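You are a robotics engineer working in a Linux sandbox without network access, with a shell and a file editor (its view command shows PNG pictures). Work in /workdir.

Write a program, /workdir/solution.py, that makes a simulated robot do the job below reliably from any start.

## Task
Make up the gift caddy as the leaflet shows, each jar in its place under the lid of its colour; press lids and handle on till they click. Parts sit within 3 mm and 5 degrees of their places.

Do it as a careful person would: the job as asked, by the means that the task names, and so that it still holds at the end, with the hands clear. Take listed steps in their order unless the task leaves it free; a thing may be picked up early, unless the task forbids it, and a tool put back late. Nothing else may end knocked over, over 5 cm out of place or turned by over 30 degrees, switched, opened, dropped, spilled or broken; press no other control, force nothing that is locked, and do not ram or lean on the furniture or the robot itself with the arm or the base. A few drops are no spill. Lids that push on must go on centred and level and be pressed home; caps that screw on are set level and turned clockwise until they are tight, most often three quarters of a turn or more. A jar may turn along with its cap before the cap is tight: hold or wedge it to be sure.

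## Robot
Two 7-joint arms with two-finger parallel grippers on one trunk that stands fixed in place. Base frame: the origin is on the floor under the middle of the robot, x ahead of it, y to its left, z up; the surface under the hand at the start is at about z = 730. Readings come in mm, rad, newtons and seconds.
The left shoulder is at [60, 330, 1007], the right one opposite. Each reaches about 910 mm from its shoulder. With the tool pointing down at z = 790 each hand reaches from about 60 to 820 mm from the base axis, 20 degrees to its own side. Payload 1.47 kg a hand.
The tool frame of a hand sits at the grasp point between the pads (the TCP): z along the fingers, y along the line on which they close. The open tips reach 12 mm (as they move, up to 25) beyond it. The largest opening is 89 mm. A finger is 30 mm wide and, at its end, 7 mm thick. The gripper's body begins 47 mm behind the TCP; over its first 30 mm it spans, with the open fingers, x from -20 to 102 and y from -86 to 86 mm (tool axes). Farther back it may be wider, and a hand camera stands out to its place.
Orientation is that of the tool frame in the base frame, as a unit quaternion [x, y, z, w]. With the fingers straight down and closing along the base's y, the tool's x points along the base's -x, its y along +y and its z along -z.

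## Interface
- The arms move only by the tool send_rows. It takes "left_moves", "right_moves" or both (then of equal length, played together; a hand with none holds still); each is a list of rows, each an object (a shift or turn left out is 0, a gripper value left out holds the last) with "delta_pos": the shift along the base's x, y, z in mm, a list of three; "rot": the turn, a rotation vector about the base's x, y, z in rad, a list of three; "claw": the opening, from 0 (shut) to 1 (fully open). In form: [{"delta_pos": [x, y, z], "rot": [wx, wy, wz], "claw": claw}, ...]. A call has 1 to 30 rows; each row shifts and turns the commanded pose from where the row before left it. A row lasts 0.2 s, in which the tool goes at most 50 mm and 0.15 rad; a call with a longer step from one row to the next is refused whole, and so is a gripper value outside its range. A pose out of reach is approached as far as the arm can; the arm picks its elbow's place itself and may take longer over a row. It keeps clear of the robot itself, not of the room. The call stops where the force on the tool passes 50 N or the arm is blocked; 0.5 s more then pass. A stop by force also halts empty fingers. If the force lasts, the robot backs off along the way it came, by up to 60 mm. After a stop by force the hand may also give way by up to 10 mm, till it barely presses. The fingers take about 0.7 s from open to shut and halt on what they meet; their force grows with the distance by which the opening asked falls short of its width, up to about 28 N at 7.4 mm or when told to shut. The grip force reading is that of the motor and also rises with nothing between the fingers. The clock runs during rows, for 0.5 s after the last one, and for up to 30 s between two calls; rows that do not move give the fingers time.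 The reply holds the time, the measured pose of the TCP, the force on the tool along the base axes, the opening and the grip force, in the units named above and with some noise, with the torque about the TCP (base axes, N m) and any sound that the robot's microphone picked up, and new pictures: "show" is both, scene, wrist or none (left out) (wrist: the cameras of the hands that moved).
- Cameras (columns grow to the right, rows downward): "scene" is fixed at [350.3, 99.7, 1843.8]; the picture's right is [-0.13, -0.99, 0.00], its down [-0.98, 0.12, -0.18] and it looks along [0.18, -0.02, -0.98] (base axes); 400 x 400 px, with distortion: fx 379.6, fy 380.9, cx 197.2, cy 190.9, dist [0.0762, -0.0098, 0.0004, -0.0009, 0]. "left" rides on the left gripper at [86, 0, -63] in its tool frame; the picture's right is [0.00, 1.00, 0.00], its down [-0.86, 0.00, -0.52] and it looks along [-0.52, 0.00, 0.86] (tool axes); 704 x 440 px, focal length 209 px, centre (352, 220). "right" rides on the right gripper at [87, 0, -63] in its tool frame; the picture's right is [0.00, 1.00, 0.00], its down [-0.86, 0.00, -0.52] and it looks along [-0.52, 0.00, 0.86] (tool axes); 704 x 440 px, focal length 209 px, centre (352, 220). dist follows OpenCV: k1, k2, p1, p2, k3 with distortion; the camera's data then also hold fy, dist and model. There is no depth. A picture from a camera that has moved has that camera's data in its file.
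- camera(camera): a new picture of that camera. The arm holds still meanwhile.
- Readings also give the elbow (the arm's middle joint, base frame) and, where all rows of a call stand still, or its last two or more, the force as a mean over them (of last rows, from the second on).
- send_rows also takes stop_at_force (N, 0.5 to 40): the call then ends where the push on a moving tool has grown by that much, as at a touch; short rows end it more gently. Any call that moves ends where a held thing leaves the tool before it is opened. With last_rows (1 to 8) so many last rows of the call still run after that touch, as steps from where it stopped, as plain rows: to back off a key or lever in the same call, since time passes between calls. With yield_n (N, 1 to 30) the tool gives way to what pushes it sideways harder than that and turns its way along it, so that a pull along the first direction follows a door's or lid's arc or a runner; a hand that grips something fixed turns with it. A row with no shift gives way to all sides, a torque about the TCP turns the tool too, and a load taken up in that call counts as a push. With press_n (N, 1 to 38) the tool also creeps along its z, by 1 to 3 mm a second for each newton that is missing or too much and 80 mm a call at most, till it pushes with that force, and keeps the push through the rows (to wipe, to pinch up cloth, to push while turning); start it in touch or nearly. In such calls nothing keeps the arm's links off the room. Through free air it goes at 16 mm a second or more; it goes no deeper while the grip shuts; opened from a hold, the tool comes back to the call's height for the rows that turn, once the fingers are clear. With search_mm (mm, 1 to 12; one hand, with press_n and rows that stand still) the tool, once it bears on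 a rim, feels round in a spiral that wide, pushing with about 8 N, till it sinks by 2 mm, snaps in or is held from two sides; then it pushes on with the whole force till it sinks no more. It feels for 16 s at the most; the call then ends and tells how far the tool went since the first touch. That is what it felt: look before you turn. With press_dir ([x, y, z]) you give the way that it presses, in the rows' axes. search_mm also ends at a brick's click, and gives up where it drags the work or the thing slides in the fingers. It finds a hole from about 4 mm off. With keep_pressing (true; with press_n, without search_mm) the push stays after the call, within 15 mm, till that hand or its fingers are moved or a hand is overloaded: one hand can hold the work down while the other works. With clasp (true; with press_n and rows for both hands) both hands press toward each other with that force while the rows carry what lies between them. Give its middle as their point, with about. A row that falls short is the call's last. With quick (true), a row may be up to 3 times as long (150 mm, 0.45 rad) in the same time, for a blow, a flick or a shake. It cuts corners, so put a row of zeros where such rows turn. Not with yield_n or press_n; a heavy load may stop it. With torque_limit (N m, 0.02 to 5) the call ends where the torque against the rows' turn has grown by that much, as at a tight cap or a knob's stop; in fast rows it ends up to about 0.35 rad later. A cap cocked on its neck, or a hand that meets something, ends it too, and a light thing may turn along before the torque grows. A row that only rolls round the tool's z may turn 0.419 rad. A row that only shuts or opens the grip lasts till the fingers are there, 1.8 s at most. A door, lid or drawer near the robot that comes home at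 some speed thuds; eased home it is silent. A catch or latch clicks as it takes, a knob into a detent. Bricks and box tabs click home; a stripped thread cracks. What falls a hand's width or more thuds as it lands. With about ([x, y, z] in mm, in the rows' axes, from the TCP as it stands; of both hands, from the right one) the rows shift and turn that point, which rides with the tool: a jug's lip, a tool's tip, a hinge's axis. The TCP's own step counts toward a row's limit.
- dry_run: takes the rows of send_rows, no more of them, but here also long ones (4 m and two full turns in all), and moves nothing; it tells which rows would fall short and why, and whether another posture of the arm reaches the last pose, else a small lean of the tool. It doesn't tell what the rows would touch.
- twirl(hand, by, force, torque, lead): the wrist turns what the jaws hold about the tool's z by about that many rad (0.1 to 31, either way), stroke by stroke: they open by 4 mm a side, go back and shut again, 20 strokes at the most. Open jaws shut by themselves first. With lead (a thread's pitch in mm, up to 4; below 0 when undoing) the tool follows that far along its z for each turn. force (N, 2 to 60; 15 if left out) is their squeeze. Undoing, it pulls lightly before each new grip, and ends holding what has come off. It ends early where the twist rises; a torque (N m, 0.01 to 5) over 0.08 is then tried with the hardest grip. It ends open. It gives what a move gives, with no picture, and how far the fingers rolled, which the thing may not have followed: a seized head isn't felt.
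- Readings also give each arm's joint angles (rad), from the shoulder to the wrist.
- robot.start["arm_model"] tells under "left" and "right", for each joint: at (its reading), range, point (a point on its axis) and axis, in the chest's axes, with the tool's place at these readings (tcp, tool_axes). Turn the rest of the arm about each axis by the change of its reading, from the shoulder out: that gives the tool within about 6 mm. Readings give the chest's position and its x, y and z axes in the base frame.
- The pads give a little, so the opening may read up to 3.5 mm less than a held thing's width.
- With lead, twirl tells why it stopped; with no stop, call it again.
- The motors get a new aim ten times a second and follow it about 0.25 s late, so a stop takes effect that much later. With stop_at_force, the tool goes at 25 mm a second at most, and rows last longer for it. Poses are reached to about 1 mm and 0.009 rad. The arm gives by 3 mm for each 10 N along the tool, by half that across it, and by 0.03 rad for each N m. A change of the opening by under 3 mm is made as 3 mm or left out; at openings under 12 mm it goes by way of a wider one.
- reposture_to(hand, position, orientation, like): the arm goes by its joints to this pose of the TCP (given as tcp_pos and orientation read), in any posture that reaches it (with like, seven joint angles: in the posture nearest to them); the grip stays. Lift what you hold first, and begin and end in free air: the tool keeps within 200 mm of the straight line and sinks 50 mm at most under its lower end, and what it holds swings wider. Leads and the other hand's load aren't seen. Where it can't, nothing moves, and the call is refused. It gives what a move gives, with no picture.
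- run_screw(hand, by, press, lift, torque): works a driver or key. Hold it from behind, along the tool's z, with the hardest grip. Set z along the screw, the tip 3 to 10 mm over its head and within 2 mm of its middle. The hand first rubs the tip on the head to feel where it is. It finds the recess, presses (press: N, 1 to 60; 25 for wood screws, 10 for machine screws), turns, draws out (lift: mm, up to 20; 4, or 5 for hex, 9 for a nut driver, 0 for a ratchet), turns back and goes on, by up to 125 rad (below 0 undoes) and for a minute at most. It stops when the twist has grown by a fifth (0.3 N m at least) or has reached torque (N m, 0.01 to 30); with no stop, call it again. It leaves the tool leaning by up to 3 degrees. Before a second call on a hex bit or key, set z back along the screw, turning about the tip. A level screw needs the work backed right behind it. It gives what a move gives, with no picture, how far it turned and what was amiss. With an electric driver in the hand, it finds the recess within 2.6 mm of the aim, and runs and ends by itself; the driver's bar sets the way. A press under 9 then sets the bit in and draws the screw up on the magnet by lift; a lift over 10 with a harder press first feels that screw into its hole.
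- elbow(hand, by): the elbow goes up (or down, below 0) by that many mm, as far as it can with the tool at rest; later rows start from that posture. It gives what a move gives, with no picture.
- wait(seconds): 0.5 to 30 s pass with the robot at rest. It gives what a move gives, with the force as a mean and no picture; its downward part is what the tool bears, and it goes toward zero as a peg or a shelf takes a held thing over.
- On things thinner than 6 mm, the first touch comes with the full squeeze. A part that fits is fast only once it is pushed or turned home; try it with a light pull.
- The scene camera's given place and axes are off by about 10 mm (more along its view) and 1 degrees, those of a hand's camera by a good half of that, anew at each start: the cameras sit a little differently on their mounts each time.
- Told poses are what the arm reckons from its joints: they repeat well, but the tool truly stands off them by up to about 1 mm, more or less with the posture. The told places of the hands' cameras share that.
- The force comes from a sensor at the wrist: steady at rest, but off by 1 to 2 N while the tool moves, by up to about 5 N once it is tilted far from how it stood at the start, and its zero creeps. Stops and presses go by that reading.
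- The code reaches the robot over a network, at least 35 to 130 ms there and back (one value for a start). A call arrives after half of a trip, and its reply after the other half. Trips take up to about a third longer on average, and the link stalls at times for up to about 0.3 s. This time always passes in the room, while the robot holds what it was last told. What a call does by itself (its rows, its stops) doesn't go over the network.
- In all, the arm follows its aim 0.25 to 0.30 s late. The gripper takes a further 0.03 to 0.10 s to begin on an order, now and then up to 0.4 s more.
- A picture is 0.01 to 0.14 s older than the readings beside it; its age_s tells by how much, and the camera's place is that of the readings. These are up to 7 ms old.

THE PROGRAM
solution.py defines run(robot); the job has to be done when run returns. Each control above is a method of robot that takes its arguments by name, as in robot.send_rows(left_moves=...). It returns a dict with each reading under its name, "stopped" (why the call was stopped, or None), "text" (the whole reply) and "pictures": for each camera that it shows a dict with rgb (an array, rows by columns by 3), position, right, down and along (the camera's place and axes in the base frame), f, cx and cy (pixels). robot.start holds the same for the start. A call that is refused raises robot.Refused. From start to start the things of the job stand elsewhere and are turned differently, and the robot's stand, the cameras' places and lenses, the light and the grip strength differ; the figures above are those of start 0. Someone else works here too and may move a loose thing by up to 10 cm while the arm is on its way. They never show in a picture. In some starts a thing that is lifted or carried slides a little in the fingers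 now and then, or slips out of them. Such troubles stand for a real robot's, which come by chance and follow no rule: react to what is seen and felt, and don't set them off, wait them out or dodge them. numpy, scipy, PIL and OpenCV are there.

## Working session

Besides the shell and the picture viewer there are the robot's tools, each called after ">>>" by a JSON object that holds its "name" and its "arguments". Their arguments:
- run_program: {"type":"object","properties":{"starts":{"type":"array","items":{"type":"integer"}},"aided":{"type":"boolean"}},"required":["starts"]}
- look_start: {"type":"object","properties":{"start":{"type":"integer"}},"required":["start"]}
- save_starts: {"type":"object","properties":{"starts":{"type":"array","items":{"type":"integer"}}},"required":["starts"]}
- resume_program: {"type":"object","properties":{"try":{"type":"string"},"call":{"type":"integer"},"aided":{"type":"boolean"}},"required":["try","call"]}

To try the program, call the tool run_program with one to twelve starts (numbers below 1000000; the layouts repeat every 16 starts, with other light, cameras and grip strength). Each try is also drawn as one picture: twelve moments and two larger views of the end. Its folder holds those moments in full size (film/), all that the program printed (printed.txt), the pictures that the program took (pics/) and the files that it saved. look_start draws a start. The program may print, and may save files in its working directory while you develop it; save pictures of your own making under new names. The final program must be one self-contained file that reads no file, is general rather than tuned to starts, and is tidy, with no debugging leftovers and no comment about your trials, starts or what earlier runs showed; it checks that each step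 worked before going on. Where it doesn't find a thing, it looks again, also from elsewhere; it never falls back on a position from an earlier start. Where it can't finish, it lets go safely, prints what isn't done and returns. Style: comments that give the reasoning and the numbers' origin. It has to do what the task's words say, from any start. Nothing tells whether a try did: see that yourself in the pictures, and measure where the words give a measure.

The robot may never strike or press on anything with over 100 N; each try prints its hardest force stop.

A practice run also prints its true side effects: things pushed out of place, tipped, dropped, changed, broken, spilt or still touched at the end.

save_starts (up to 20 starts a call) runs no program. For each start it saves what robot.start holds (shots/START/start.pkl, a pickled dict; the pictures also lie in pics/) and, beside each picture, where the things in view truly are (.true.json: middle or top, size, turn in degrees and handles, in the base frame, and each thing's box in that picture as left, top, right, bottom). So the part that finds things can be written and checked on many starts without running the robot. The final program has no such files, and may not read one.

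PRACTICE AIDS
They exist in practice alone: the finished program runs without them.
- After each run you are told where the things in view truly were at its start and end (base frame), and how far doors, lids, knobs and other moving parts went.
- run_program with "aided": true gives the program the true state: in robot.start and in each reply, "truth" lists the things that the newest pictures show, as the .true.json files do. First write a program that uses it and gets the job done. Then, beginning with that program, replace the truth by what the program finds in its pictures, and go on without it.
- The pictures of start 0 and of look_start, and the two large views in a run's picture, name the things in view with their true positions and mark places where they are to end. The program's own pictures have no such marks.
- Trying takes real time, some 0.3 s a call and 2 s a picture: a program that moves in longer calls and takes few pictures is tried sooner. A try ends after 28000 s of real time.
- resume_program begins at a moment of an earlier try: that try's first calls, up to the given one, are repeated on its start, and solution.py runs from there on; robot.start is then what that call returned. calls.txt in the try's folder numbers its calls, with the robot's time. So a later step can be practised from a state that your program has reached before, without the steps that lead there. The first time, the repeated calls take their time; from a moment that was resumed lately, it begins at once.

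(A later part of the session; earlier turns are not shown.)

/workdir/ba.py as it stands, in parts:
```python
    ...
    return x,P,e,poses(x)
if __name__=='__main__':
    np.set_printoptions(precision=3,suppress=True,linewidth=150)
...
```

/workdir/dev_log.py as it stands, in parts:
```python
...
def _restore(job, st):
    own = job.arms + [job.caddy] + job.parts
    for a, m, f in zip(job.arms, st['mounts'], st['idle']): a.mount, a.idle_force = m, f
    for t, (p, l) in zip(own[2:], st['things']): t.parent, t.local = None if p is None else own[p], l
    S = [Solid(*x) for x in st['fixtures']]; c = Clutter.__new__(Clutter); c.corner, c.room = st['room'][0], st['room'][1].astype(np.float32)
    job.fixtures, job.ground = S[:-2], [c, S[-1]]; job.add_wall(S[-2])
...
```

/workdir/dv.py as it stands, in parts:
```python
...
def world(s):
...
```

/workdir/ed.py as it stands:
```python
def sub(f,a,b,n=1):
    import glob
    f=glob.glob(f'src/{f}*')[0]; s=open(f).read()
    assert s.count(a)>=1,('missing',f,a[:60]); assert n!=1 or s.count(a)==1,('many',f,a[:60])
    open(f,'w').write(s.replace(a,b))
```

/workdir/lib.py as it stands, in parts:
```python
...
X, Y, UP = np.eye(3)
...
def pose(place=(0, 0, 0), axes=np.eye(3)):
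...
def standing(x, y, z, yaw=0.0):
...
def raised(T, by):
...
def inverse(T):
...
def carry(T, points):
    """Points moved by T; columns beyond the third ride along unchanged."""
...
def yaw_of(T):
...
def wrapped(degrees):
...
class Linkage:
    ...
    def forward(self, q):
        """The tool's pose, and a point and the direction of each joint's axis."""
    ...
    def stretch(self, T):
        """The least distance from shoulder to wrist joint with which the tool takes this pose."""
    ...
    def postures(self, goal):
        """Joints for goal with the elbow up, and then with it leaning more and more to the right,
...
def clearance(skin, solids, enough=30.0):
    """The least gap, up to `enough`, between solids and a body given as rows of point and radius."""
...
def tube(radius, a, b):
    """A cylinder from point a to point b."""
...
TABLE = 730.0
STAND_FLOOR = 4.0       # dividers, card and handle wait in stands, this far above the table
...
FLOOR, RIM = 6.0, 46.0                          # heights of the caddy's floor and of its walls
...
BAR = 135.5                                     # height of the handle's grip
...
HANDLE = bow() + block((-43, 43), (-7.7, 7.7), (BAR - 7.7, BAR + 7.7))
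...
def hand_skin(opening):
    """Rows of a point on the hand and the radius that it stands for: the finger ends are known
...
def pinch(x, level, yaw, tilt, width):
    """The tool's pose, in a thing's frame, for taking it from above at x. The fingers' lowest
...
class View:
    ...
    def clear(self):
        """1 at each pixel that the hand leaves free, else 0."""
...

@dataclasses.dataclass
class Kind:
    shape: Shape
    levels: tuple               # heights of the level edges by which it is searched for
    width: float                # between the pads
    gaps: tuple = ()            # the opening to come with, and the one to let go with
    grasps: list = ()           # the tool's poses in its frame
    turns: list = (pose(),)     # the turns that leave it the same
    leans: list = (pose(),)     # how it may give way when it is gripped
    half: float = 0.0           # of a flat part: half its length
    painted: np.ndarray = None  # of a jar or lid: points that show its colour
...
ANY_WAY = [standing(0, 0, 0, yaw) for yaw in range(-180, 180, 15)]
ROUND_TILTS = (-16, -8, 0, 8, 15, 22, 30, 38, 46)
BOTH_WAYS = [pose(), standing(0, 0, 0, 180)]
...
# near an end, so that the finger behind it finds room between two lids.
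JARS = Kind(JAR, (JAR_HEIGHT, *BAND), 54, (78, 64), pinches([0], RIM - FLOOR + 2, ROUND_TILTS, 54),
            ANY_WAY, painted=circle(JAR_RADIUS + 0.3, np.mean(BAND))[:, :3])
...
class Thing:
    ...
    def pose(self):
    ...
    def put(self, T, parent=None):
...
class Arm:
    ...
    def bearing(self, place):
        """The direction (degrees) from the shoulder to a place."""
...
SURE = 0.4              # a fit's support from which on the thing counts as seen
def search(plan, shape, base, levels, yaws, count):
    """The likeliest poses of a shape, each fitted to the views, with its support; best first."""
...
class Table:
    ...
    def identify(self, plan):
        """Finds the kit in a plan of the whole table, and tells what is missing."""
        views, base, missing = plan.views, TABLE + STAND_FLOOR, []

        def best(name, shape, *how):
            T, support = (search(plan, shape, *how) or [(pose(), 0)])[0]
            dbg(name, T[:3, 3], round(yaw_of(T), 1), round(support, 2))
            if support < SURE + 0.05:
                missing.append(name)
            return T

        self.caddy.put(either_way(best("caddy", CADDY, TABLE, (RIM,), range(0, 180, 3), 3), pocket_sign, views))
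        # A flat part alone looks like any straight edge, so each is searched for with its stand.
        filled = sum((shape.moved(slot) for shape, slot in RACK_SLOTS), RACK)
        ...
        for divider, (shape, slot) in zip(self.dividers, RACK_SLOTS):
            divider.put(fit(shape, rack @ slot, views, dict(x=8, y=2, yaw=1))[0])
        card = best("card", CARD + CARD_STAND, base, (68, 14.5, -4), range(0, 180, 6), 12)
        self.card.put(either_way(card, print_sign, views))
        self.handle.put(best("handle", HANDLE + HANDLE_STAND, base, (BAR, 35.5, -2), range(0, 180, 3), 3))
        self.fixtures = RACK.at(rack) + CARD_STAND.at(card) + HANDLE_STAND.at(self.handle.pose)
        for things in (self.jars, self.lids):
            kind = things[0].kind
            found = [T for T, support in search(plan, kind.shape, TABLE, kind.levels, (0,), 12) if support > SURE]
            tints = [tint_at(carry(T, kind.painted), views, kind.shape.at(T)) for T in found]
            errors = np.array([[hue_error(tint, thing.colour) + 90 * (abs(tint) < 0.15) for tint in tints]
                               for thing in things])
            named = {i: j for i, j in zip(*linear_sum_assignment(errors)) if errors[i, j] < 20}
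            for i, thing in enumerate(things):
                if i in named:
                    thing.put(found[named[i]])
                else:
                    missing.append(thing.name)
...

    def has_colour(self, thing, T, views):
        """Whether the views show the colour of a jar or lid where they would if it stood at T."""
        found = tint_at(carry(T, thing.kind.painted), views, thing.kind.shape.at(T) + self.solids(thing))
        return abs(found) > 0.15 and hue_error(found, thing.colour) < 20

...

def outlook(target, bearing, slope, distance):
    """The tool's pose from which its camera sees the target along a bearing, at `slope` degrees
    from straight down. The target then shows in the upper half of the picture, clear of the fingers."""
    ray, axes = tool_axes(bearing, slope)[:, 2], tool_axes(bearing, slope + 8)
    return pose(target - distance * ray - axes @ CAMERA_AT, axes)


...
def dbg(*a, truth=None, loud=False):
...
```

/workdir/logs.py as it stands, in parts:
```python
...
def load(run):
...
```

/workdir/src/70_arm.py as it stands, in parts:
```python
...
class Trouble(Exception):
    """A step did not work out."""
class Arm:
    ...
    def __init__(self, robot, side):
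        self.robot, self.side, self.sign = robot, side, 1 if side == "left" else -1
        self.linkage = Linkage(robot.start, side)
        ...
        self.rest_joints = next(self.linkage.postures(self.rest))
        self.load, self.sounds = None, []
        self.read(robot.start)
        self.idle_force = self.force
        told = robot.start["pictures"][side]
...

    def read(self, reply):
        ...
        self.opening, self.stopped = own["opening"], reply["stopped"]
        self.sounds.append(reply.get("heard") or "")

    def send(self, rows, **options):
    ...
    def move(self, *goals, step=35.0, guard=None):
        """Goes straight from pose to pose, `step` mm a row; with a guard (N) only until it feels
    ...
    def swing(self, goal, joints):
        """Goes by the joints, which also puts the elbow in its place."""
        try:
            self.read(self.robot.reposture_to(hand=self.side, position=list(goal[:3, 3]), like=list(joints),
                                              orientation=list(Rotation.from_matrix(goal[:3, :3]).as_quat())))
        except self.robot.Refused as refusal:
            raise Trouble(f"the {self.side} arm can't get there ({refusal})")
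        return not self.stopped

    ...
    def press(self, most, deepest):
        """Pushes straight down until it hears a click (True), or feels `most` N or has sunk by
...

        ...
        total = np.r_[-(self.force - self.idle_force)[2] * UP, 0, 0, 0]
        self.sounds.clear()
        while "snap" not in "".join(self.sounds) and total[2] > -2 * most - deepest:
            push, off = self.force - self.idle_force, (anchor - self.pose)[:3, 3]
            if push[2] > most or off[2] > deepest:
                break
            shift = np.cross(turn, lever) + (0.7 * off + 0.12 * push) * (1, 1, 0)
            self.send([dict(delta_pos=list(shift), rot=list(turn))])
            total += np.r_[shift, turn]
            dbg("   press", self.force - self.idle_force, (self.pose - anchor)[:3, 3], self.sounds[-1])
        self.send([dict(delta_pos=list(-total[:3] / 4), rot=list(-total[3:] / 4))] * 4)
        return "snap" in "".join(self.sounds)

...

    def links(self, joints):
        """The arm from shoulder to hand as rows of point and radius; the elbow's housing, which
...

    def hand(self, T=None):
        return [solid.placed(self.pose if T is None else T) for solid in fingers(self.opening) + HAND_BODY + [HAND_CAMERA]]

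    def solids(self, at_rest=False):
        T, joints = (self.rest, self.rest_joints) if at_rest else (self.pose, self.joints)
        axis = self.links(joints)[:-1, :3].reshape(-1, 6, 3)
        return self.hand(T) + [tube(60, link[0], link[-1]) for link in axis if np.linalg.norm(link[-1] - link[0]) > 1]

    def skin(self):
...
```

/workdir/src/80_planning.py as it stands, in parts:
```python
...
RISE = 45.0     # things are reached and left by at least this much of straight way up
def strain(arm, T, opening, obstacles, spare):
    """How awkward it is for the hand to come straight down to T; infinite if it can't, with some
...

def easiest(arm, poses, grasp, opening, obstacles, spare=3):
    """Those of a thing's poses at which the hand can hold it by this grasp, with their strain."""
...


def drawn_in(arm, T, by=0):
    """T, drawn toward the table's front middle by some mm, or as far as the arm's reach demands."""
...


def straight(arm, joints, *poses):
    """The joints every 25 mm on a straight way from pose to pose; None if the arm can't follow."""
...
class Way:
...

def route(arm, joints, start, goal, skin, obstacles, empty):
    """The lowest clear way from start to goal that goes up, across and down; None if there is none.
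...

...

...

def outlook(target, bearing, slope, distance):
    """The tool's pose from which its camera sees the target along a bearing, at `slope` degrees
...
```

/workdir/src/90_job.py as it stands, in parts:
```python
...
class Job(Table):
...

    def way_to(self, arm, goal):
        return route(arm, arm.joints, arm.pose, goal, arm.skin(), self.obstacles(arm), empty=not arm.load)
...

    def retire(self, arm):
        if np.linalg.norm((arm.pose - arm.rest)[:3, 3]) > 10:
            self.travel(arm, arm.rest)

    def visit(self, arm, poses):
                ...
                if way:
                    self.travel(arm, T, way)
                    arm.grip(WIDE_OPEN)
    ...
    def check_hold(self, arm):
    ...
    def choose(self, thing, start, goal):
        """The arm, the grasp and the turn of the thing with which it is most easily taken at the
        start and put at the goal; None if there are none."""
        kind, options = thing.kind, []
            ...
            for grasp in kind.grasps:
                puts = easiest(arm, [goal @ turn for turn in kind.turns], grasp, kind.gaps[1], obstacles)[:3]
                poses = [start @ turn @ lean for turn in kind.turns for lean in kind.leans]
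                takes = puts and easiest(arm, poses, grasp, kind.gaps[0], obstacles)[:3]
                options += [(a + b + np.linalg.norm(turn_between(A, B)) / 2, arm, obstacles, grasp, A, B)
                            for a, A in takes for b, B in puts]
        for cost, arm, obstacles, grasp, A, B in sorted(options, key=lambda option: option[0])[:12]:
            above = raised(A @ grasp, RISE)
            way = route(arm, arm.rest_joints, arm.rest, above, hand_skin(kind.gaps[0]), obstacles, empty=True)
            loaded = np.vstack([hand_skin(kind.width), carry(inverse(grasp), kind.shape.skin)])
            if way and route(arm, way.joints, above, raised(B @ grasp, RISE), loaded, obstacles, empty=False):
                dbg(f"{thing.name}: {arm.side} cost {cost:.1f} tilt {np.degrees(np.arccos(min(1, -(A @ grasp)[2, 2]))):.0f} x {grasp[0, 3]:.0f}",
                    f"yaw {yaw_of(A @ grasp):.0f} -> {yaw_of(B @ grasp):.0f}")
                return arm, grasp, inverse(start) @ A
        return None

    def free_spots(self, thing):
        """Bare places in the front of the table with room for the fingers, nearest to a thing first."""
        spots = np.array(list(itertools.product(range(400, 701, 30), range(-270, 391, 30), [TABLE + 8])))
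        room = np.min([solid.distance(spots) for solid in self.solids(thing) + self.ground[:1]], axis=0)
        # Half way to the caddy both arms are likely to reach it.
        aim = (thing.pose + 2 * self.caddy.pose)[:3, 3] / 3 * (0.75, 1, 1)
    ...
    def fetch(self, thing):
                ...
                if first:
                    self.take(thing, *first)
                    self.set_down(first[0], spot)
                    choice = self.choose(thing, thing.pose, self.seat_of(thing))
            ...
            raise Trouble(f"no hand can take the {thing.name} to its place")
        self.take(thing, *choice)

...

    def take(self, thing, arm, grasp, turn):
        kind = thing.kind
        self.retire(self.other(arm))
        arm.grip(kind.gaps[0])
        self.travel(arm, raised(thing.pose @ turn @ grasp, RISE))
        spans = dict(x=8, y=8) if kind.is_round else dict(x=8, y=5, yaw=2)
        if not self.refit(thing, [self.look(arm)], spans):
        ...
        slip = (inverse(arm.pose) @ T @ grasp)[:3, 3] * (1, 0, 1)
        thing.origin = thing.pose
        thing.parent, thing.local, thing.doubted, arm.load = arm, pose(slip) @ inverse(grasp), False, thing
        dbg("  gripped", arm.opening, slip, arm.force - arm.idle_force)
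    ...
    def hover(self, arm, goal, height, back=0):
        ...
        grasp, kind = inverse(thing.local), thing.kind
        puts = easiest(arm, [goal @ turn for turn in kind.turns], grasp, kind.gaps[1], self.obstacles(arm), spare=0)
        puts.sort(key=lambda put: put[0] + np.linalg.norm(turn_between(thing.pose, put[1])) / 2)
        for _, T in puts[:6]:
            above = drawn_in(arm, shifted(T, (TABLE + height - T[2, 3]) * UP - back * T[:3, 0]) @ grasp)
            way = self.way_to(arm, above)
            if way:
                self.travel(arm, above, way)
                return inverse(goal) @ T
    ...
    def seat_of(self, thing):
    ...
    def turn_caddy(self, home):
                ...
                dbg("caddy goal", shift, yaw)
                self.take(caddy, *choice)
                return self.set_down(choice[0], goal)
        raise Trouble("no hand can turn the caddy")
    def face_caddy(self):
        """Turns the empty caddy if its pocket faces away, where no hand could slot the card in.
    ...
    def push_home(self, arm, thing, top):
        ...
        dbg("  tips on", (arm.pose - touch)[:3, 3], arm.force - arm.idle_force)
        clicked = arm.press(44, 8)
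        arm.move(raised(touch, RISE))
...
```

```bash
cd /workdir && cat > t_tmp.py <<'E'
from ed import sub
import re
# ---- arm shape
s=open('src/70_arm.py').read()
a=s.index('    def links('); b=s.index('    def hand(')
s=s[:a]+'''    def bends(self, joints):
        """The arm's course from shoulder to hand as rows of point and radius, as the cameras see
        it. The housings of elbow and wrist stand out along their axes, to the arm's own side."""
        T, points, axes = self.linkage.forward(joints)
        elbow, wrist, out = points[3], points[5], self.sign * axes
        forearm = out[4] * np.sign(out[4] @ (wrist - elbow))
        return np.array([(*points[1], 62), (*elbow, 60), (*(elbow + 78 * out[3]), 66),
                         (*(wrist - 275 * forearm + 65 * out[3]), 48), (*(wrist - 250 * forearm), 48),
                         (*(wrist - 165 * forearm), 42), (*(wrist + 62 * out[5]), 42), (*wrist, 44),
                         (*carry(T, -self.linkage.wrist_back * UP), 44), (*carry(T, -170 * UP), 44)])

    def links(self, joints):
        """The arm as a string of balls, no more than 35 mm apart."""
        bends = self.bends(joints)
        return np.vstack([np.linspace(a, b, int(np.linalg.norm(b - a) / 35) + 2) for a, b in zip(bends, bends[1:])])

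'''+s[b:]
s=s.replace('''        axis = self.links(joints)[:-1, :3].reshape(-1, 6, 3)
        return self.hand(T) + [tube(60, link[0], link[-1]) for link in axis if np.linalg.norm(link[-1] - link[0]) > 1]
''','''        bends = self.bends(joints)
        return self.hand(T) + [tube(a[3] + 10, a[:3], b[:3]) for a, b in zip(bends, bends[1:])]
''')
s=s.replace('''        self.load, self.sounds = None, []
''','''        self.load, self.clicked = None, False
''').replace('''        self.sounds.append(reply.get("heard") or "")
''','''        self.clicked |= "snap" in (reply.get("heard") or "")
''').replace('''        self.sounds.clear()
        while "snap" not in "".join(self.sounds) and total[2] > -2 * most - deepest:
            push, off = self.force - self.idle_force, (anchor - self.pose)[:3, 3]
            if push[2] > most or off[2] > deepest:
                break
''','''        while not self.clicked and total[2] > -2 * most - deepest:
            push, off = self.force - self.idle_force, (anchor - self.pose)[:3, 3]
            if push[2] > most or off[2] > deepest:
                break
''').replace('''            dbg("   press", self.force - self.idle_force, (self.pose - anchor)[:3, 3], self.sounds[-1])
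''','''            dbg("   press", self.force - self.idle_force, (self.pose - anchor)[:3, 3], self.clicked)
            if self.stopped:
                return self.clicked     # a stop eases off by itself
''').replace('return "snap" in "".join(self.sounds)','return self.clicked')
s=s.replace('''        """Goes by the joints, which also puts the elbow in its place."""
''','''        """Goes by the joints, which also puts the elbow in its place. Tells whether it got there."""
''').replace('''        except self.robot.Refused as refusal:
            raise Trouble(f"the {self.side} arm can't get there ({refusal})")
''','''        except self.robot.Refused:
            return False
''')
open('src/70_arm.py','w').write(s)

# ---- planning
s=open('src/80_planning.py').read()
a=s.index('def easiest('); b=s.index('def drawn_in')
s=s[:a]+'''def easiest(arm, poses, grasp, opening, obstacles, count, spare=3):
    """The easiest few of a thing's poses at which the hand can hold it by this grasp, with their strain."""
    rated = sorted(((strain(arm, T @ grasp, opening, obstacles, spare), T) for T in poses), key=lambda pair: pair[0])
    fitting = ((cost, T) for cost, T in rated if cost < np.inf
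               and any(clearance(arm.links(q), obstacles) > spare for q in arm.linkage.postures(T @ grasp)))
    return list(itertools.islice(fitting, count))


'''+s[b:]
a=s.index('def route('); b=s.index('def outlook')
s=s[:a]+'''def route(arm, joints, start, goal, skin, obstacles, swings, then=()):
    """The lowest clear way from start to goal that goes up, across and down, and from which the arm
    can go straight on to some further poses; None if there is none. A swing by the joints gets more
    room, since its way is less exactly known, and must keep a load upright."""
    margin = 22 if swings else 9

    def tools(way):
        return [arm.linkage.forward(q)[0] for q in way]

    def gap(way):
        return min(clearance(carry(T, skin), obstacles) for T in tools(way))

    def room(way):
        return min(clearance(arm.links(q), obstacles) for q in way)

    def crossings(q, A, B):
        if not swings:
            yield straight(arm, q, A, B)
            return
        for end in arm.linkage.postures(B):
            way = list(np.linspace(q, end, int(np.abs(end - q).max() / 0.04) + 2))
            if not arm.load or all(T[2, :3] @ start[2, :3] > 0.93 for T in tools(way)):
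                yield way

    for inset, rise in itertools.product((0, 60, 130), (0, 15, 30, 50, 75, 100, 130, 165, 200, 240)):
        level = min(start[2, 3], goal[2, 3]) + rise
        up, down = ([raised(T, min(RISE, height)), drawn_in(arm, raised(T, height), inset)]
                    for T in (start, goal) for height in [max(0, level - T[2, 3])])
        if min(clearance(carry(T, skin), obstacles) for T in (up[1], down[1])) < margin:
            continue
        lifting = straight(arm, joints, start, up[0])
        rising = lifting and straight(arm, lifting[-1], *up)
        for crossing in crossings(rising[-1], up[1], down[1]) if rising else ():
            sinking = crossing and gap(crossing) > margin - 2 and straight(arm, crossing[-1], down[1], down[0])
            ending = sinking and straight(arm, sinking[-1], down[0], goal, *then)
            if (ending and gap(rising[1:] + sinking) > 0
                    and room(lifting + rising + crossing + sinking + ending) > min(0, room([joints]) - 2)):
                return Way(up, [down[1], down[0], goal], crossing[-1], swings)
    return None


'''+s[b:]
open('src/80_planning.py','w').write(s)

sub('65','ROUND_TILTS = (-16, -8, 0, 8, 15, 22, 30, 38, 46)','ROUND_TILTS = (-16, -8, 0, 8, 15, 22, 30, 38, 46, 53, 60)')
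sub('65','RIM - FLOOR + 2, ROUND_TILTS, 54','RIM - FLOOR + 2, (*ROUND_TILTS, 67), 54')

s=open('src/90_job.py').read()
a=s.index('    def way_to('); b=s.index('    def retire')
s=s[:a]+'''    def way_to(self, arm, goal, then=(), may_swing=True):
        """An empty hand rather swings, which also sets its posture; a full one rather goes straight."""
        styles = (not arm.load, bool(arm.load)) if may_swing else (False,)
        skin, obstacles = arm.skin(), self.obstacles(arm)
        return next(filter(None, (route(arm, arm.joints, arm.pose, goal, skin, obstacles, swings, then) for swings in styles)), None)

    def travel(self, arm, way):
        if not way:
            raise Trouble(f"the {arm.side} hand has no clear way")
        if not way.swings:
            arm.move(*way.up, *way.down)
        elif arm.move(*way.up) and arm.swing(way.down[0], way.joints):
            arm.move(*way.down[1:])
        elif not arm.stopped:
            # The robot has refused the swing.
            return self.travel(arm, self.way_to(arm, way.down[-1], may_swing=False))
        if arm.load:
            self.check_hold(arm)
        if arm.stopped:
            raise Trouble(f"the {arm.side} hand was stopped: {arm.stopped}")

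'''+s[b:]
s=s.replace("            self.travel(arm, arm.rest)\n","            self.travel(arm, self.way_to(arm, arm.rest))\n")
s=s.replace("self.travel(arm, T, way)","self.travel(arm, way)").replace("self.travel(arm, above, way)","self.travel(arm, way)")
s=s.replace('''        self.travel(arm, raised(thing.pose @ turn @ grasp, RISE))
''','''        T = thing.pose @ turn @ grasp
        way = self.way_to(arm, raised(T, RISE), [T])
        if not way:
            self.retire(arm)
        self.travel(arm, way or self.way_to(arm, raised(T, RISE), [T]))
''')
s=s.replace("kind.gaps[1], obstacles)[:3]","kind.gaps[1], obstacles, 3)").replace("kind.gaps[0], obstacles)[:3]","kind.gaps[0], obstacles, 3)")
s=s.replace("obstacles, empty=True)","obstacles, True, [A @ grasp])").replace("loaded, obstacles, empty=False)","loaded, obstacles, False, [B @ grasp])")
s=s.replace("self.obstacles(arm), spare=0)","self.obstacles(arm), 6, spare=0)").replace("for _, T in puts[:6]:","for _, T in puts:")
s=s.replace("way = self.way_to(arm, above)\n","way = self.way_to(arm, above, [T @ grasp])\n")
s=s.replace('''        thing.origin = thing.pose
''','''        thing.origin, arm.clicked = thing.pose, False
''')
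s=s.replace("clicked = arm.press(44, 8)","clicked = arm.press(38, 8)")
open('src/90_job.py','w').write(s)

sub('75','''            found = [T for T, support in search(plan, kind.shape, TABLE, kind.levels, (0,), 12) if support > SURE]
''','''            found = [T for T, support in search(plan, kind.shape, TABLE, kind.levels, (0,), 16)
                     if support > SURE and self.has_room(kind.shape, T)]
''')
sub('75','''    def has_colour(''','''    def has_room(self, shape, T, *but):
        """Whether a shape at T keeps out of all known things. A clear jar's foot looks much like a lid."""
        return clearance(carry(T, shape.skin), self.solids(*but)) > -4

    def has_colour(''')
sub('75','''        views, base, missing = plan.views, TABLE + STAND_FLOOR, []
''','''        views, base, missing = plan.views, TABLE + STAND_FLOOR, []
        for thing in self.jars + self.lids:
            thing.local = None
''')
E
python t_tmp.py; python build.py dev; cat > mkworlds2.py <<'E'
from dv import *
import shutil
for s in (15,):
    d=f'runs/017_start{s}'; st=pickle.load(open(d+'/state_00.pkl','rb')); r=logs.load(d)[0][2]
    st['first']={k:v for k,v in r.items() if k not in('pictures','truth')}
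    T=standing(532,-262,730); st['things'][1+9+1]=(None,T)
    pickle.dump(st,open(f'tmp/world{s}.pkl','wb'))
E
python mkworlds2.py; cat > t_plan.py <<'E'
import sys,time
from dv import *
LOG=[]
lib.dbg=lambda *a,**k: LOG.append(' '.join(map(str,a)))
def short(): w_=LOG[-1].split(': ')[1].split(); return f"{w_[0][0]}{w_[2]}/{w_[4]}/{w_[8]}>{w_[10]}"
def plan_all(J,lim=13):
    out=[]; c=J.caddy
    J.take=lambda *a: None; J.set_down=lambda arm,goal: (c.put(goal),out.append(f'caddy->{goal[:2,3].round()} {yaw_of(goal):.0f}'))
    J.face_caddy()
    for p in J.parts:
        LOG.clear(); t=time.time(); c=J.choose(p,p.pose,J.seat_of(p)); nm=f"{p.name[:2]}{p.name.split()[-1][0]} "
        if c:
            if float(short()[1:].split('/')[0])>lim or time.time()-t>6: out.append(nm+short()+f" {time.time()-t:.0f}s")
        else:
            r='**NONE**'
            if p.kind.is_round:
              for k,spot in enumerate(J.free_spots(p)[:30:3]):
                if J.choose(p,spot,J.seat_of(p)):
                    b=short()
                    if J.choose(p,p.pose,spot): r=f"via{k} {spot[:2,3]} {short()} {b}"; break
            out.append(nm+f"{p.pose[:2,3].round()} {r} {time.time()-t:.0f}s")
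        p.put(J.seat_of(p),J.caddy)
    return ' | '.join(out)
if __name__=='__main__':
  for s in map(int,sys.argv[1:]):
    t=time.time(); r=plan_all(world(s)); print(s,f'({time.time()-t:.0f}s)',r,flush=True)
E
export OMP_NUM_THREADS=1 OPENBLAS_NUM_THREADS=1; python t_plan.py 0 1 2 3 4 5 6 7 > tmp/a.txt 2>&1 & python t_plan.py 8 9 10 11 12 13 14 15 > tmp/b.txt 2>&1; wait; cat tmp/a.txt tmp/b.txt
```

```text
0 (22s) yel r19.5/53/-30>45 1s | cac l14.4/13/-91>-90 0s | hah r15.7/55/-0>90 1s
1 (20s) rej l21.6/38/-15>-15 1s | cac l14.5/13/-90>-100 0s | hah r13.7/55/0>80 1s
2 (30s) caddy->[709.  65.] 8 | caddy->[709.  65.] -8 | rel [ 619. -411.] **NONE** 1s | grl [ 724. -397.] **NONE** 1s | pil r14.1/46/-30>45 2s | cac l14.7/13/-90>-98 0s
3 (22s) rej l14.9/46/-15>-15 1s | pil [ 639. -355.] **NONE** 1s | cac l14.5/13/-90>-91 0s | hah r15.1/55/-0>89 1s
4 (21s) cac l14.4/13/-91>-90 0s | hah r13.7/30/-0>90 1s
5 (19s) bll r14.1/46/0>45 2s | cac l14.4/13/-91>-89 0s | hah r15.8/55/-0>91 1s
6 (18s) grj l18.8/53/-15>0 1s | cac l14.7/13/-90>-101 0s | hah r13.4/55/-0>79 1s
7 (24s) cac l14.3/13/-93>-95 0s
8 (19s) rej l13.7/46/0>-15 1s | cac l14.5/13/-90>-92 0s | hah r17.0/55/-0>88 1s
9 (19s) grj l13.1/38/15>15 1s | yel l17.7/46/-30>-60 1s | orl [ 595. -252.] **NONE** 1s | cac l15.1/13/-90>-97 0s | hah [ 660. -190.] **NONE** 1s
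10 (22s) grj l14.0/46/15>15 1s | cac l14.2/13/-90>-90 0s | hah r15.6/55/-0>90 1s
11 (30s) grj l13.4/38/30>-60 1s | cac l14.1/13/-89>-80 0s | hah [ 660. -239.] **NONE** 10s
12 (19s) orl [ 908. -200.] **NONE** 1s | cac l14.4/13/-90>-96 0s | hah r15.0/55/-0>84 1s
13 (18s) grj l15.3/46/15>15 1s | yel r17.2/53/0>30 2s | bll [ 600. -313.] **NONE** 1s | cac l14.8/13/-90>-97 0s | hah r17.8/65/0>83 1s
14 (17s) yel r13.7/46/-30>30 1s | pil r13.6/46/15>45 1s | bll r13.6/38/0>30 1s | cac l14.8/13/-91>-105 0s | hah r13.2/55/-0>75 1s
15 (24s) pil r14.6/38/-105>45 2s | cac l14.2/13/-90>-90 0s
```

```bash
cd /workdir && cat > t_tmp.py <<'E'
from dv import *
def why(s,pick):
    J=world(s); p=pick(J); arm=J.arms[1]; ob=J.obstacles(arm,p,other_rests=True); print('==',s,p.name,p.pose[:3,3])
    for g in p.kind.grasps:
        R_=sorted([(strain(arm,p.pose@t@g,p.kind.gaps[0],ob,3),yaw_of(t),t) for t in p.kind.turns],key=lambda x:x[0])[:3]
        print(round(np.degrees(np.arcsin(g[0,2]))),[(round(c,1),round(y),[round(clearance(arm.links(q),ob)) for q in arm.linkage.postures(p.pose@t@g)]) for c,y,t in R_ if c<np.inf])
    T=p.pose@R_[0][2]@p.kind.grasps[3]; print(arm.linkage.leftmost,list(arm.linkage.postures(T)))
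why(2,lambda J:J.lids[0])
E
python t_tmp.py | cut -c1-200
```

```text
== 2 red lid [ 618.8 -411.4  730. ]
-16 [(np.float64(6.4), -75, [30, 30, 30, 30, 30]), (np.float64(6.4), -90, [30, 30, 30, 30, 30]), (np.float64(7.0), -105, [30, 30, 30, 30, 30])]
-8 [(np.float64(3.9), -60, [30, 30, 30, 30, 30]), (np.float64(3.9), -75, [30, 30, 30, 30, 30]), (np.float64(4.3), -90, [30, 30, 30, 30, 30])]
0 [(np.float64(6.3), -60, [30, 30, 30, 30, 30]), (np.float64(10.4), -90, [30, 30, 30, 30, 30])]
8 []
15 []
22 []
30 []
38 []
46 []
53 []
60 []
326.0 []
```

```bash
cd /workdir && sed -i "s/st\['room'\]\[1\].astype(np.float32)/np.where(st['room'][1] == 60, 80, st['room'][1]).astype(np.float32)/" dev_log.py && python build.py dev && cat > t_tmp.py <<'E'
from dv import *
lib.dbg=lambda *a,**k:0
for s in (9,11,13):
    J=world(s)
    for p in J.parts[:-1]: p.put(J.seat_of(p),J.caddy)
    h=J.handle; print('==',s,J.caddy.pose[:2,3],round(yaw_of(J.caddy.pose)),h.pose[:2,3])
    for arm in J.arms:
        ob=J.obstacles(arm,h,other_rests=True)
        for off in (0,-25):
            row=[]
            for tilt in (0,15,30,45,55,65,72,80):
                g=pinch(off,BAR-19,0,tilt,16); f=lambda T:min(arm.linkage.stretch(raised(T@t@g,z)) if abs(wrapped(yaw_of(T@t@g)-arm.bearing(T[:3,3])))<(165 if tilt<10 else 130) else 999 for t in BOTH_WAYS for z in (45,))
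                e=lambda T,gap:'+' if easiest(arm,[T@t for t in BOTH_WAYS],g,gap,ob,1) else '-'
                row.append(f"{tilt}:{f(h.pose):.0f}{e(h.pose,50)}/{f(J.seat_of(h)):.0f}{e(J.seat_of(h),40)}")
            print(arm.side[0],off,*row)
E
python t_tmp.py | cut -c1-200
```

```text
== 9 [740.5 178.8] -7 [ 659.8 -189.9]
l 0 0:736-/643- 15:685-/638- 30:638-/635- 45:599+/636- 55:580+/638- 65:566+/641- 72:560+/644- 80:557+/649-
l -25 0:717-/641- 15:668-/638- 30:622+/638- 45:584+/641- 55:564+/644- 65:551+/648- 72:546+/652- 80:543+/657-
r 0 0:563+/791- 15:497+/746- 30:434+/703- 45:382+/667- 55:358+/650- 65:346+/637- 72:343+/632- 80:343+/629+
r -25 0:540+/775- 15:474+/730- 30:411+/689- 45:358+/654- 55:334+/637- 65:322+/624+ 72:319+/619+ 80:319+/616+
== 11 [727.8 122. ] 10 [ 660.1 -239.3]
l 0 0:768-/645- 15:720-/615+ 30:675-/588+ 45:638-/566+ 55:619+/556+ 65:606+/550+ 72:601+/548+ 80:598+/548+
l -25 0:751-/634- 15:704-/606+ 30:660-/581+ 45:623-/561+ 55:605+/552+ 65:593-/547+ 72:587-/545+ 80:585-/546+
r 0 0:555+/749- 15:488+/723- 30:423+/700- 45:370+/681- 55:346+/673- 65:336+/667- 72:335+/666- 80:338+/666-
r -25 0:531+/740- 15:464+/716- 30:399+/694- 45:345+/677- 55:322+/669- 65:311+/665- 72:311+/664- 80:313+/664-
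== 13 [743.8 154.1] -7 [ 660.1 -240.8]
l 0 0:769-/652- 15:721-/645- 30:676-/641- 45:639-/640- 55:620+/641- 65:607+/644- 72:602+/647- 80:599+/651-
l -25 0:751-/649- 15:704-/645- 30:661-/643- 45:624-/644- 55:606-/647- 65:593-/650- 72:588-/654- 80:585-/658-
r 0 0:555+/780- 15:488+/735- 30:423+/693- 45:370+/658- 55:346+/641- 65:336+/628+ 72:335+/623+ 80:337+/620+
r -25 0:531+/764- 15:464+/720- 30:399+/679- 45:345+/645- 55:322+/628+ 65:311+/616+ 72:311+/611+ 80:313+/609+
```

```bash
cd /workdir && cat > t_tmp.py <<'E'
from dv import *
lib.dbg=lambda *a,**k:0
for s,ai,off,tilt in ((9,1,-25,65),(9,1,-25,72),(11,0,-25,55),(11,0,0,55)):
    J=world(s)
    for p in J.parts[:-1]: p.put(J.seat_of(p),J.caddy)
    h=J.handle; arm=J.arms[ai]; ob=J.obstacles(arm,h,other_rests=True); g=pinch(off,BAR-19,0,tilt,16)
    A=easiest(arm,[h.pose@t for t in BOTH_WAYS],g,50,ob,1)[0][1]; B=easiest(arm,[J.seat_of(h)@t for t in BOTH_WAYS],g,40,ob,1)[0][1]
    way=route(arm,arm.rest_joints,arm.rest,raised(A@g,RISE),hand_skin(50),ob,True,[A@g]); print('==',s,off,tilt,yaw_of(A@g).round(),yaw_of(B@g).round(),way and way.joints,list(arm.linkage.postures(B@g))[:1])
    if not way: continue
    sk=np.vstack([hand_skin(16),carry(inverse(g),HANDLE.skin)]); start,goal=raised(A@g,RISE),raised(B@g,RISE)
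    print('swing',bool(route(arm,way.joints,start,goal,sk,ob,True,[B@g])))
    for inset,rise in ((0,50),(0,100),(60,50),(60,100)):
        level=min(start[2,3],goal[2,3])+rise
        up,down=([raised(T,min(RISE,hh)),drawn_in(arm,raised(T,hh),inset)] for T in (start,goal) for hh in [max(0,level-T[2,3])])
        q=way.joints; P=[start,*up,down[1],down[0],goal,B@g]; o=[]
        for a,b in zip(P,P[1:]):
            w=straight(arm,q,a,b)
            if not w: o.append(('X',q.round(1).tolist())); break
            q=w[-1]; o.append((round(min(clearance(carry(arm.linkage.forward(x)[0],sk),ob) for x in w)),round(min(clearance(arm.links(x),ob) for x in w))))
        print(inset,rise,o)
E
python t_tmp.py | cut -c1-200
```

```text
== 9 -25 65 0.0 83.0 [ 0.5  0.1 -0.3  2.3 -2.5  0.4  2.7] [array([ 0.3,  1.2,  0.3,  0.9,  1.1,  0.8, -1.8])]
swing True
0 50 [(10, 30), (30, 30), ('X', [0.6, 0.0, -0.3, 2.3, -2.4, 0.4, 2.6])]
0 100 [(10, 30), (30, 30), ('X', [0.5, -0.1, -0.3, 2.2, -2.2, 0.3, 2.3])]
60 50 [(10, 30), (30, 30), ('X', [0.6, -0.1, -0.2, 2.4, -2.2, 0.5, 2.4])]
60 100 [(10, 30), (30, 30), ('X', [0.6, -0.2, -0.2, 2.4, -2.0, 0.4, 2.2])]
== 9 -25 72 0.0 83.0 [ 0.5  0.1 -0.2  2.4 -2.6  0.7  2.9] [array([ 0.3,  1.2,  0.2,  0.9,  1.3,  0.9, -1.9])]
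swing True
0 50 [(10, 30), (30, 30), ('X', [0.5, 0.0, -0.2, 2.3, -2.6, 0.5, 2.7])]
0 100 [(10, 30), (30, 30), ('X', [0.5, -0.1, -0.2, 2.3, -2.4, 0.4, 2.6])]
60 50 [(10, 30), (30, 30), ('X', [0.6, -0.1, -0.1, 2.5, -2.4, 0.6, 2.6])]
60 100 [(10, 30), (30, 30), ('X', [0.6, -0.2, -0.1, 2.4, -2.3, 0.5, 2.4])]
== 11 -25 55 0.0 -80.0 None [array([-0.1,  0.7,  0.1,  1.5,  1.1,  1.1, -2. ])]
== 11 0 55 0.0 -80.0 None [array([-0. ,  0.8,  0.1,  1.4,  1.1,  1. , -2. ])]
```

```bash
cd /workdir && cat > t_tmp.py <<'E'
from ed import sub
sub('80','swings, then=()):','swings, then=(), like=None):')
sub('80','''    room, since its way is less exactly known, and must keep a load upright."""''','''    room, since its way is less exactly known, and must keep a load upright; it ends in a posture
    like the given joints, else in one of the usual ones."""''')
sub('80','''        for end in arm.linkage.postures(B):
''','''        for end in arm.linkage.postures(B) if like is None else (straight(arm, like, goal, B) or [])[-1:]:
''')
sub('80','''def outlook(''','''@dataclasses.dataclass
class Choice:
    """How to take a thing."""
    arm: Arm
    grasp: np.ndarray       # the tool's pose in the thing's frame ...
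    turn: np.ndarray        # ... after this turn of the thing, which leaves it the same
    joints: np.ndarray      # the posture in which the arm comes above it


def outlook(''')
s=open('src/90_job.py').read()
a=s.index('        for cost, arm, obstacles, grasp, A, B in sorted'); b=s.index('    def free_spots')
s=s[:a]+'''        for cost, arm, obstacles, grasp, A, B in sorted(options, key=lambda option: option[0])[:12]:
            above, over = raised(A @ grasp, RISE), raised(B @ grasp, RISE)
            loaded = np.vstack([hand_skin(kind.width), carry(inverse(grasp), kind.shape.skin)])
            # Either the arm begins in a usual posture, or in that which leads to one at the goal.
            backward = (way[-1] for q in itertools.islice(arm.linkage.postures(over), 1)
                        for way in [straight(arm, q, over, above)] if way)
            for joints in itertools.chain(itertools.islice(arm.linkage.postures(above), 2), backward):
                if (route(arm, joints, above, over, loaded, obstacles, False, [B @ grasp]) and
                        route(arm, arm.rest_joints, arm.rest, above, hand_skin(kind.gaps[0]), obstacles, True, [A @ grasp], joints)):
                    dbg(f"{thing.name}: {arm.side} cost {cost:.1f} tilt {np.degrees(np.arccos(min(1, -(A @ grasp)[2, 2]))):.0f} x {grasp[0, 3]:.0f}",
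                        f"yaw {yaw_of(A @ grasp):.0f} -> {yaw_of(B @ grasp):.0f}", joints)
                    return Choice(arm, grasp, inverse(start) @ A, joints)
        return None

'''+s[b:]
s=s.replace('''        """The arm, the grasp and the turn of the thing with which it is most easily taken at the
        start and put at the goal; None if there are none."""''','''        """How a thing is most easily taken at the start and put at the goal; None if it can't be."""''')
s=s.replace('self.take(thing, *first)','self.take(thing, first)').replace('first[0], spot','first.arm, spot').replace('self.take(thing, *choice)','self.take(thing, choice)')
s=s.replace('self.take(caddy, *choice)','self.take(caddy, choice)').replace('choice[0], goal','choice.arm, goal')
s=s.replace('''    def take(self, thing, arm, grasp, turn):
        kind = thing.kind
''','''    def take(self, thing, choice):
        kind, arm, grasp, turn = thing.kind, choice.arm, choice.grasp, choice.turn
''')
s=s.replace('''        way = self.way_to(arm, raised(T, RISE), [T])
        if not way:
            self.retire(arm)
        self.travel(arm, way or self.way_to(arm, raised(T, RISE), [T]))
''','''        approach = functools.partial(self.way_to, arm, raised(T, RISE), [T], choice.joints)
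        way = approach(styles=[True])
        if not way:
            self.retire(arm)
        self.travel(arm, way or approach())
''')
s=s.replace('''    def way_to(self, arm, goal, then=(), may_swing=True):''','''    def way_to(self, arm, goal, then=(), like=None, styles=None):''')
s=s.replace('''        styles = (not arm.load, bool(arm.load)) if may_swing else (False,)
        skin, obstacles = arm.skin(), self.obstacles(arm)
        return next(filter(None, (route(arm, arm.joints, arm.pose, goal, skin, obstacles, swings, then) for swings in styles)), None)
''','''        skin, obstacles = arm.skin(), self.obstacles(arm)
        ways = (route(arm, arm.joints, arm.pose, goal, skin, obstacles, swings, then, like)
                for swings in styles or (not arm.load, bool(arm.load)))
        return next(filter(None, ways), None)
''').replace('may_swing=False','styles=[False]')
open('src/90_job.py','w').write(s)
E
python t_tmp.py; python build.py dev; cat > t_map.py <<'E'
from dv import *
import sys,time
LOG=[]
lib.dbg=lambda *a,**k: LOG.append(' '.join(map(str,a)))
s=int(sys.argv[1]); J=world(s); y0=J.dividers[0].pose[1,3]; orig=[p.local for p in J.parts]
for dy in (-15,35):
  for x in (710,728,746):
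    row=[]
    for yaw in (-16,-8,0,12):
        J.caddy.put(standing(x,y0+dy,730,yaw)); o=''
        for p,l in zip(J.parts,orig): p.put(l)
        for p in J.parts:
            if p in (J.dividers[0],J.card,J.handle):
                c=J.choose(p,p.pose,J.seat_of(p)); w=LOG[-1].split(': ')[1].split() if c else 0
                o+=f"{w[0][0]}{float(w[2]):.0f}/{w[4]} " if c else 'XXXXXX '
            p.put(J.seat_of(p),J.caddy)
        row.append(f"{yaw}: {o}")
    print(round(y0+dy),x,' | '.join(row),flush=True)
E
export OMP_NUM_THREADS=1 OPENBLAS_NUM_THREADS=1; python t_map.py 4 > tmp/a.txt 2>&1 & python t_map.py 9 > tmp/b.txt 2>&1; wait; cat tmp/a.txt tmp/b.txt
```

```text
15 710 -16: r10/24 l15/13 r9/30  | -8: r9/12 l14/13 r10/30  | 0: l10/12 l14/13 r12/30  | 12: l10/24 l14/13 r20/65 
15 728 -16: r9/12 l15/13 r10/30  | -8: r11/24 l15/13 r12/30  | 0: l12/12 l14/13 r14/30  | 12: l9/12 l14/13 XXXXXX 
15 746 -16: r10/24 l17/13 r11/30  | -8: r12/24 l16/13 r13/45  | 0: l14/24 l16/13 r16/45  | 12: l11/24 l16/13 XXXXXX 
65 710 -16: l11/0 l15/13 r9/30  | -8: l10/0 l15/13 r11/30  | 0: l9/0 l14/13 r14/30  | 12: l7/0 l14/13 XXXXXX 
65 728 -16: r10/24 l15/13 r11/30  | -8: r12/36 l15/13 r12/45  | 0: l10/0 l14/13 r15/45  | 12: l8/12 l14/13 XXXXXX 
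65 746 -16: r12/36 l15/13 r12/45  | -8: r14/36 l15/13 r14/45  | 0: l12/12 l14/13 r18/55  | 12: l10/12 l14/13 XXXXXX 
165 710 -16: l7/0 l15/13 r12/45  | -8: l7/0 l15/13 r14/55  | 0: l7/0 l15/13 l13/45  | 12: l7/0 l15/13 l13/45 
165 728 -16: l9/0 l15/13 r14/55  | -8: l9/0 l15/13 r16/55  | 0: l8/0 l15/13 l14/45  | 12: l7/0 l15/13 l13/45 
165 746 -16: l11/0 l15/13 r15/55  | -8: l10/0 l15/13 r18/55  | 0: l10/0 l15/13 l16/45  | 12: l9/12 l15/13 l13/45 
215 710 -16: l8/0 l15/13 r14/55  | -8: l6/0 l15/13 r17/55  | 0: l6/0 l15/13 l14/45  | 12: l6/0 l15/13 l13/45 
215 728 -16: l8/0 l15/13 r16/55  | -8: l8/0 l15/13 l18/30  | 0: l8/0 l15/13 l15/45  | 12: l7/0 l15/13 l13/45 
215 746 -16: l10/0 l15/13 r17/55  | -8: l10/0 l15/13 XXXXXX  | 0: l9/0 l15/13 l17/45  | 12: l8/0 l15/13 l13/45 
```

```bash
cd /workdir && ls && wc -l src/*
```

```text
ba.py
build.py
cal.pkl
cal0.pkl
common.py
dev_log.py
dv.py
ed.py
exp.py
kin.py
lib.py
logs.py
mkworlds.py
mkworlds2.py
old
ortho.py
pics
runs
shots
show.py
solution.py
src
start0
survey_tmp.py
sv.py
t_bias.py
t_cal.py
t_col.py
t_fing.py
t_map.py
t_plan.py
t_search.py
t_shape.py
t_shape2.py
t_show.py
t_tmp.py
tmp
tr.py
v
   85 src/10_geometry.py
   81 src/20_kinematics.py
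  127 src/30_solids.py
   83 src/35_kit.py
   55 src/40_hand.py
  143 src/50_vision.py
   71 src/55_calibration.py
   64 src/60_search.py
  101 src/62_reading.py
   63 src/65_things.py
  135 src/70_arm.py
  164 src/75_table.py
  112 src/80_planning.py
  423 src/90_job.py
 1707 total
```

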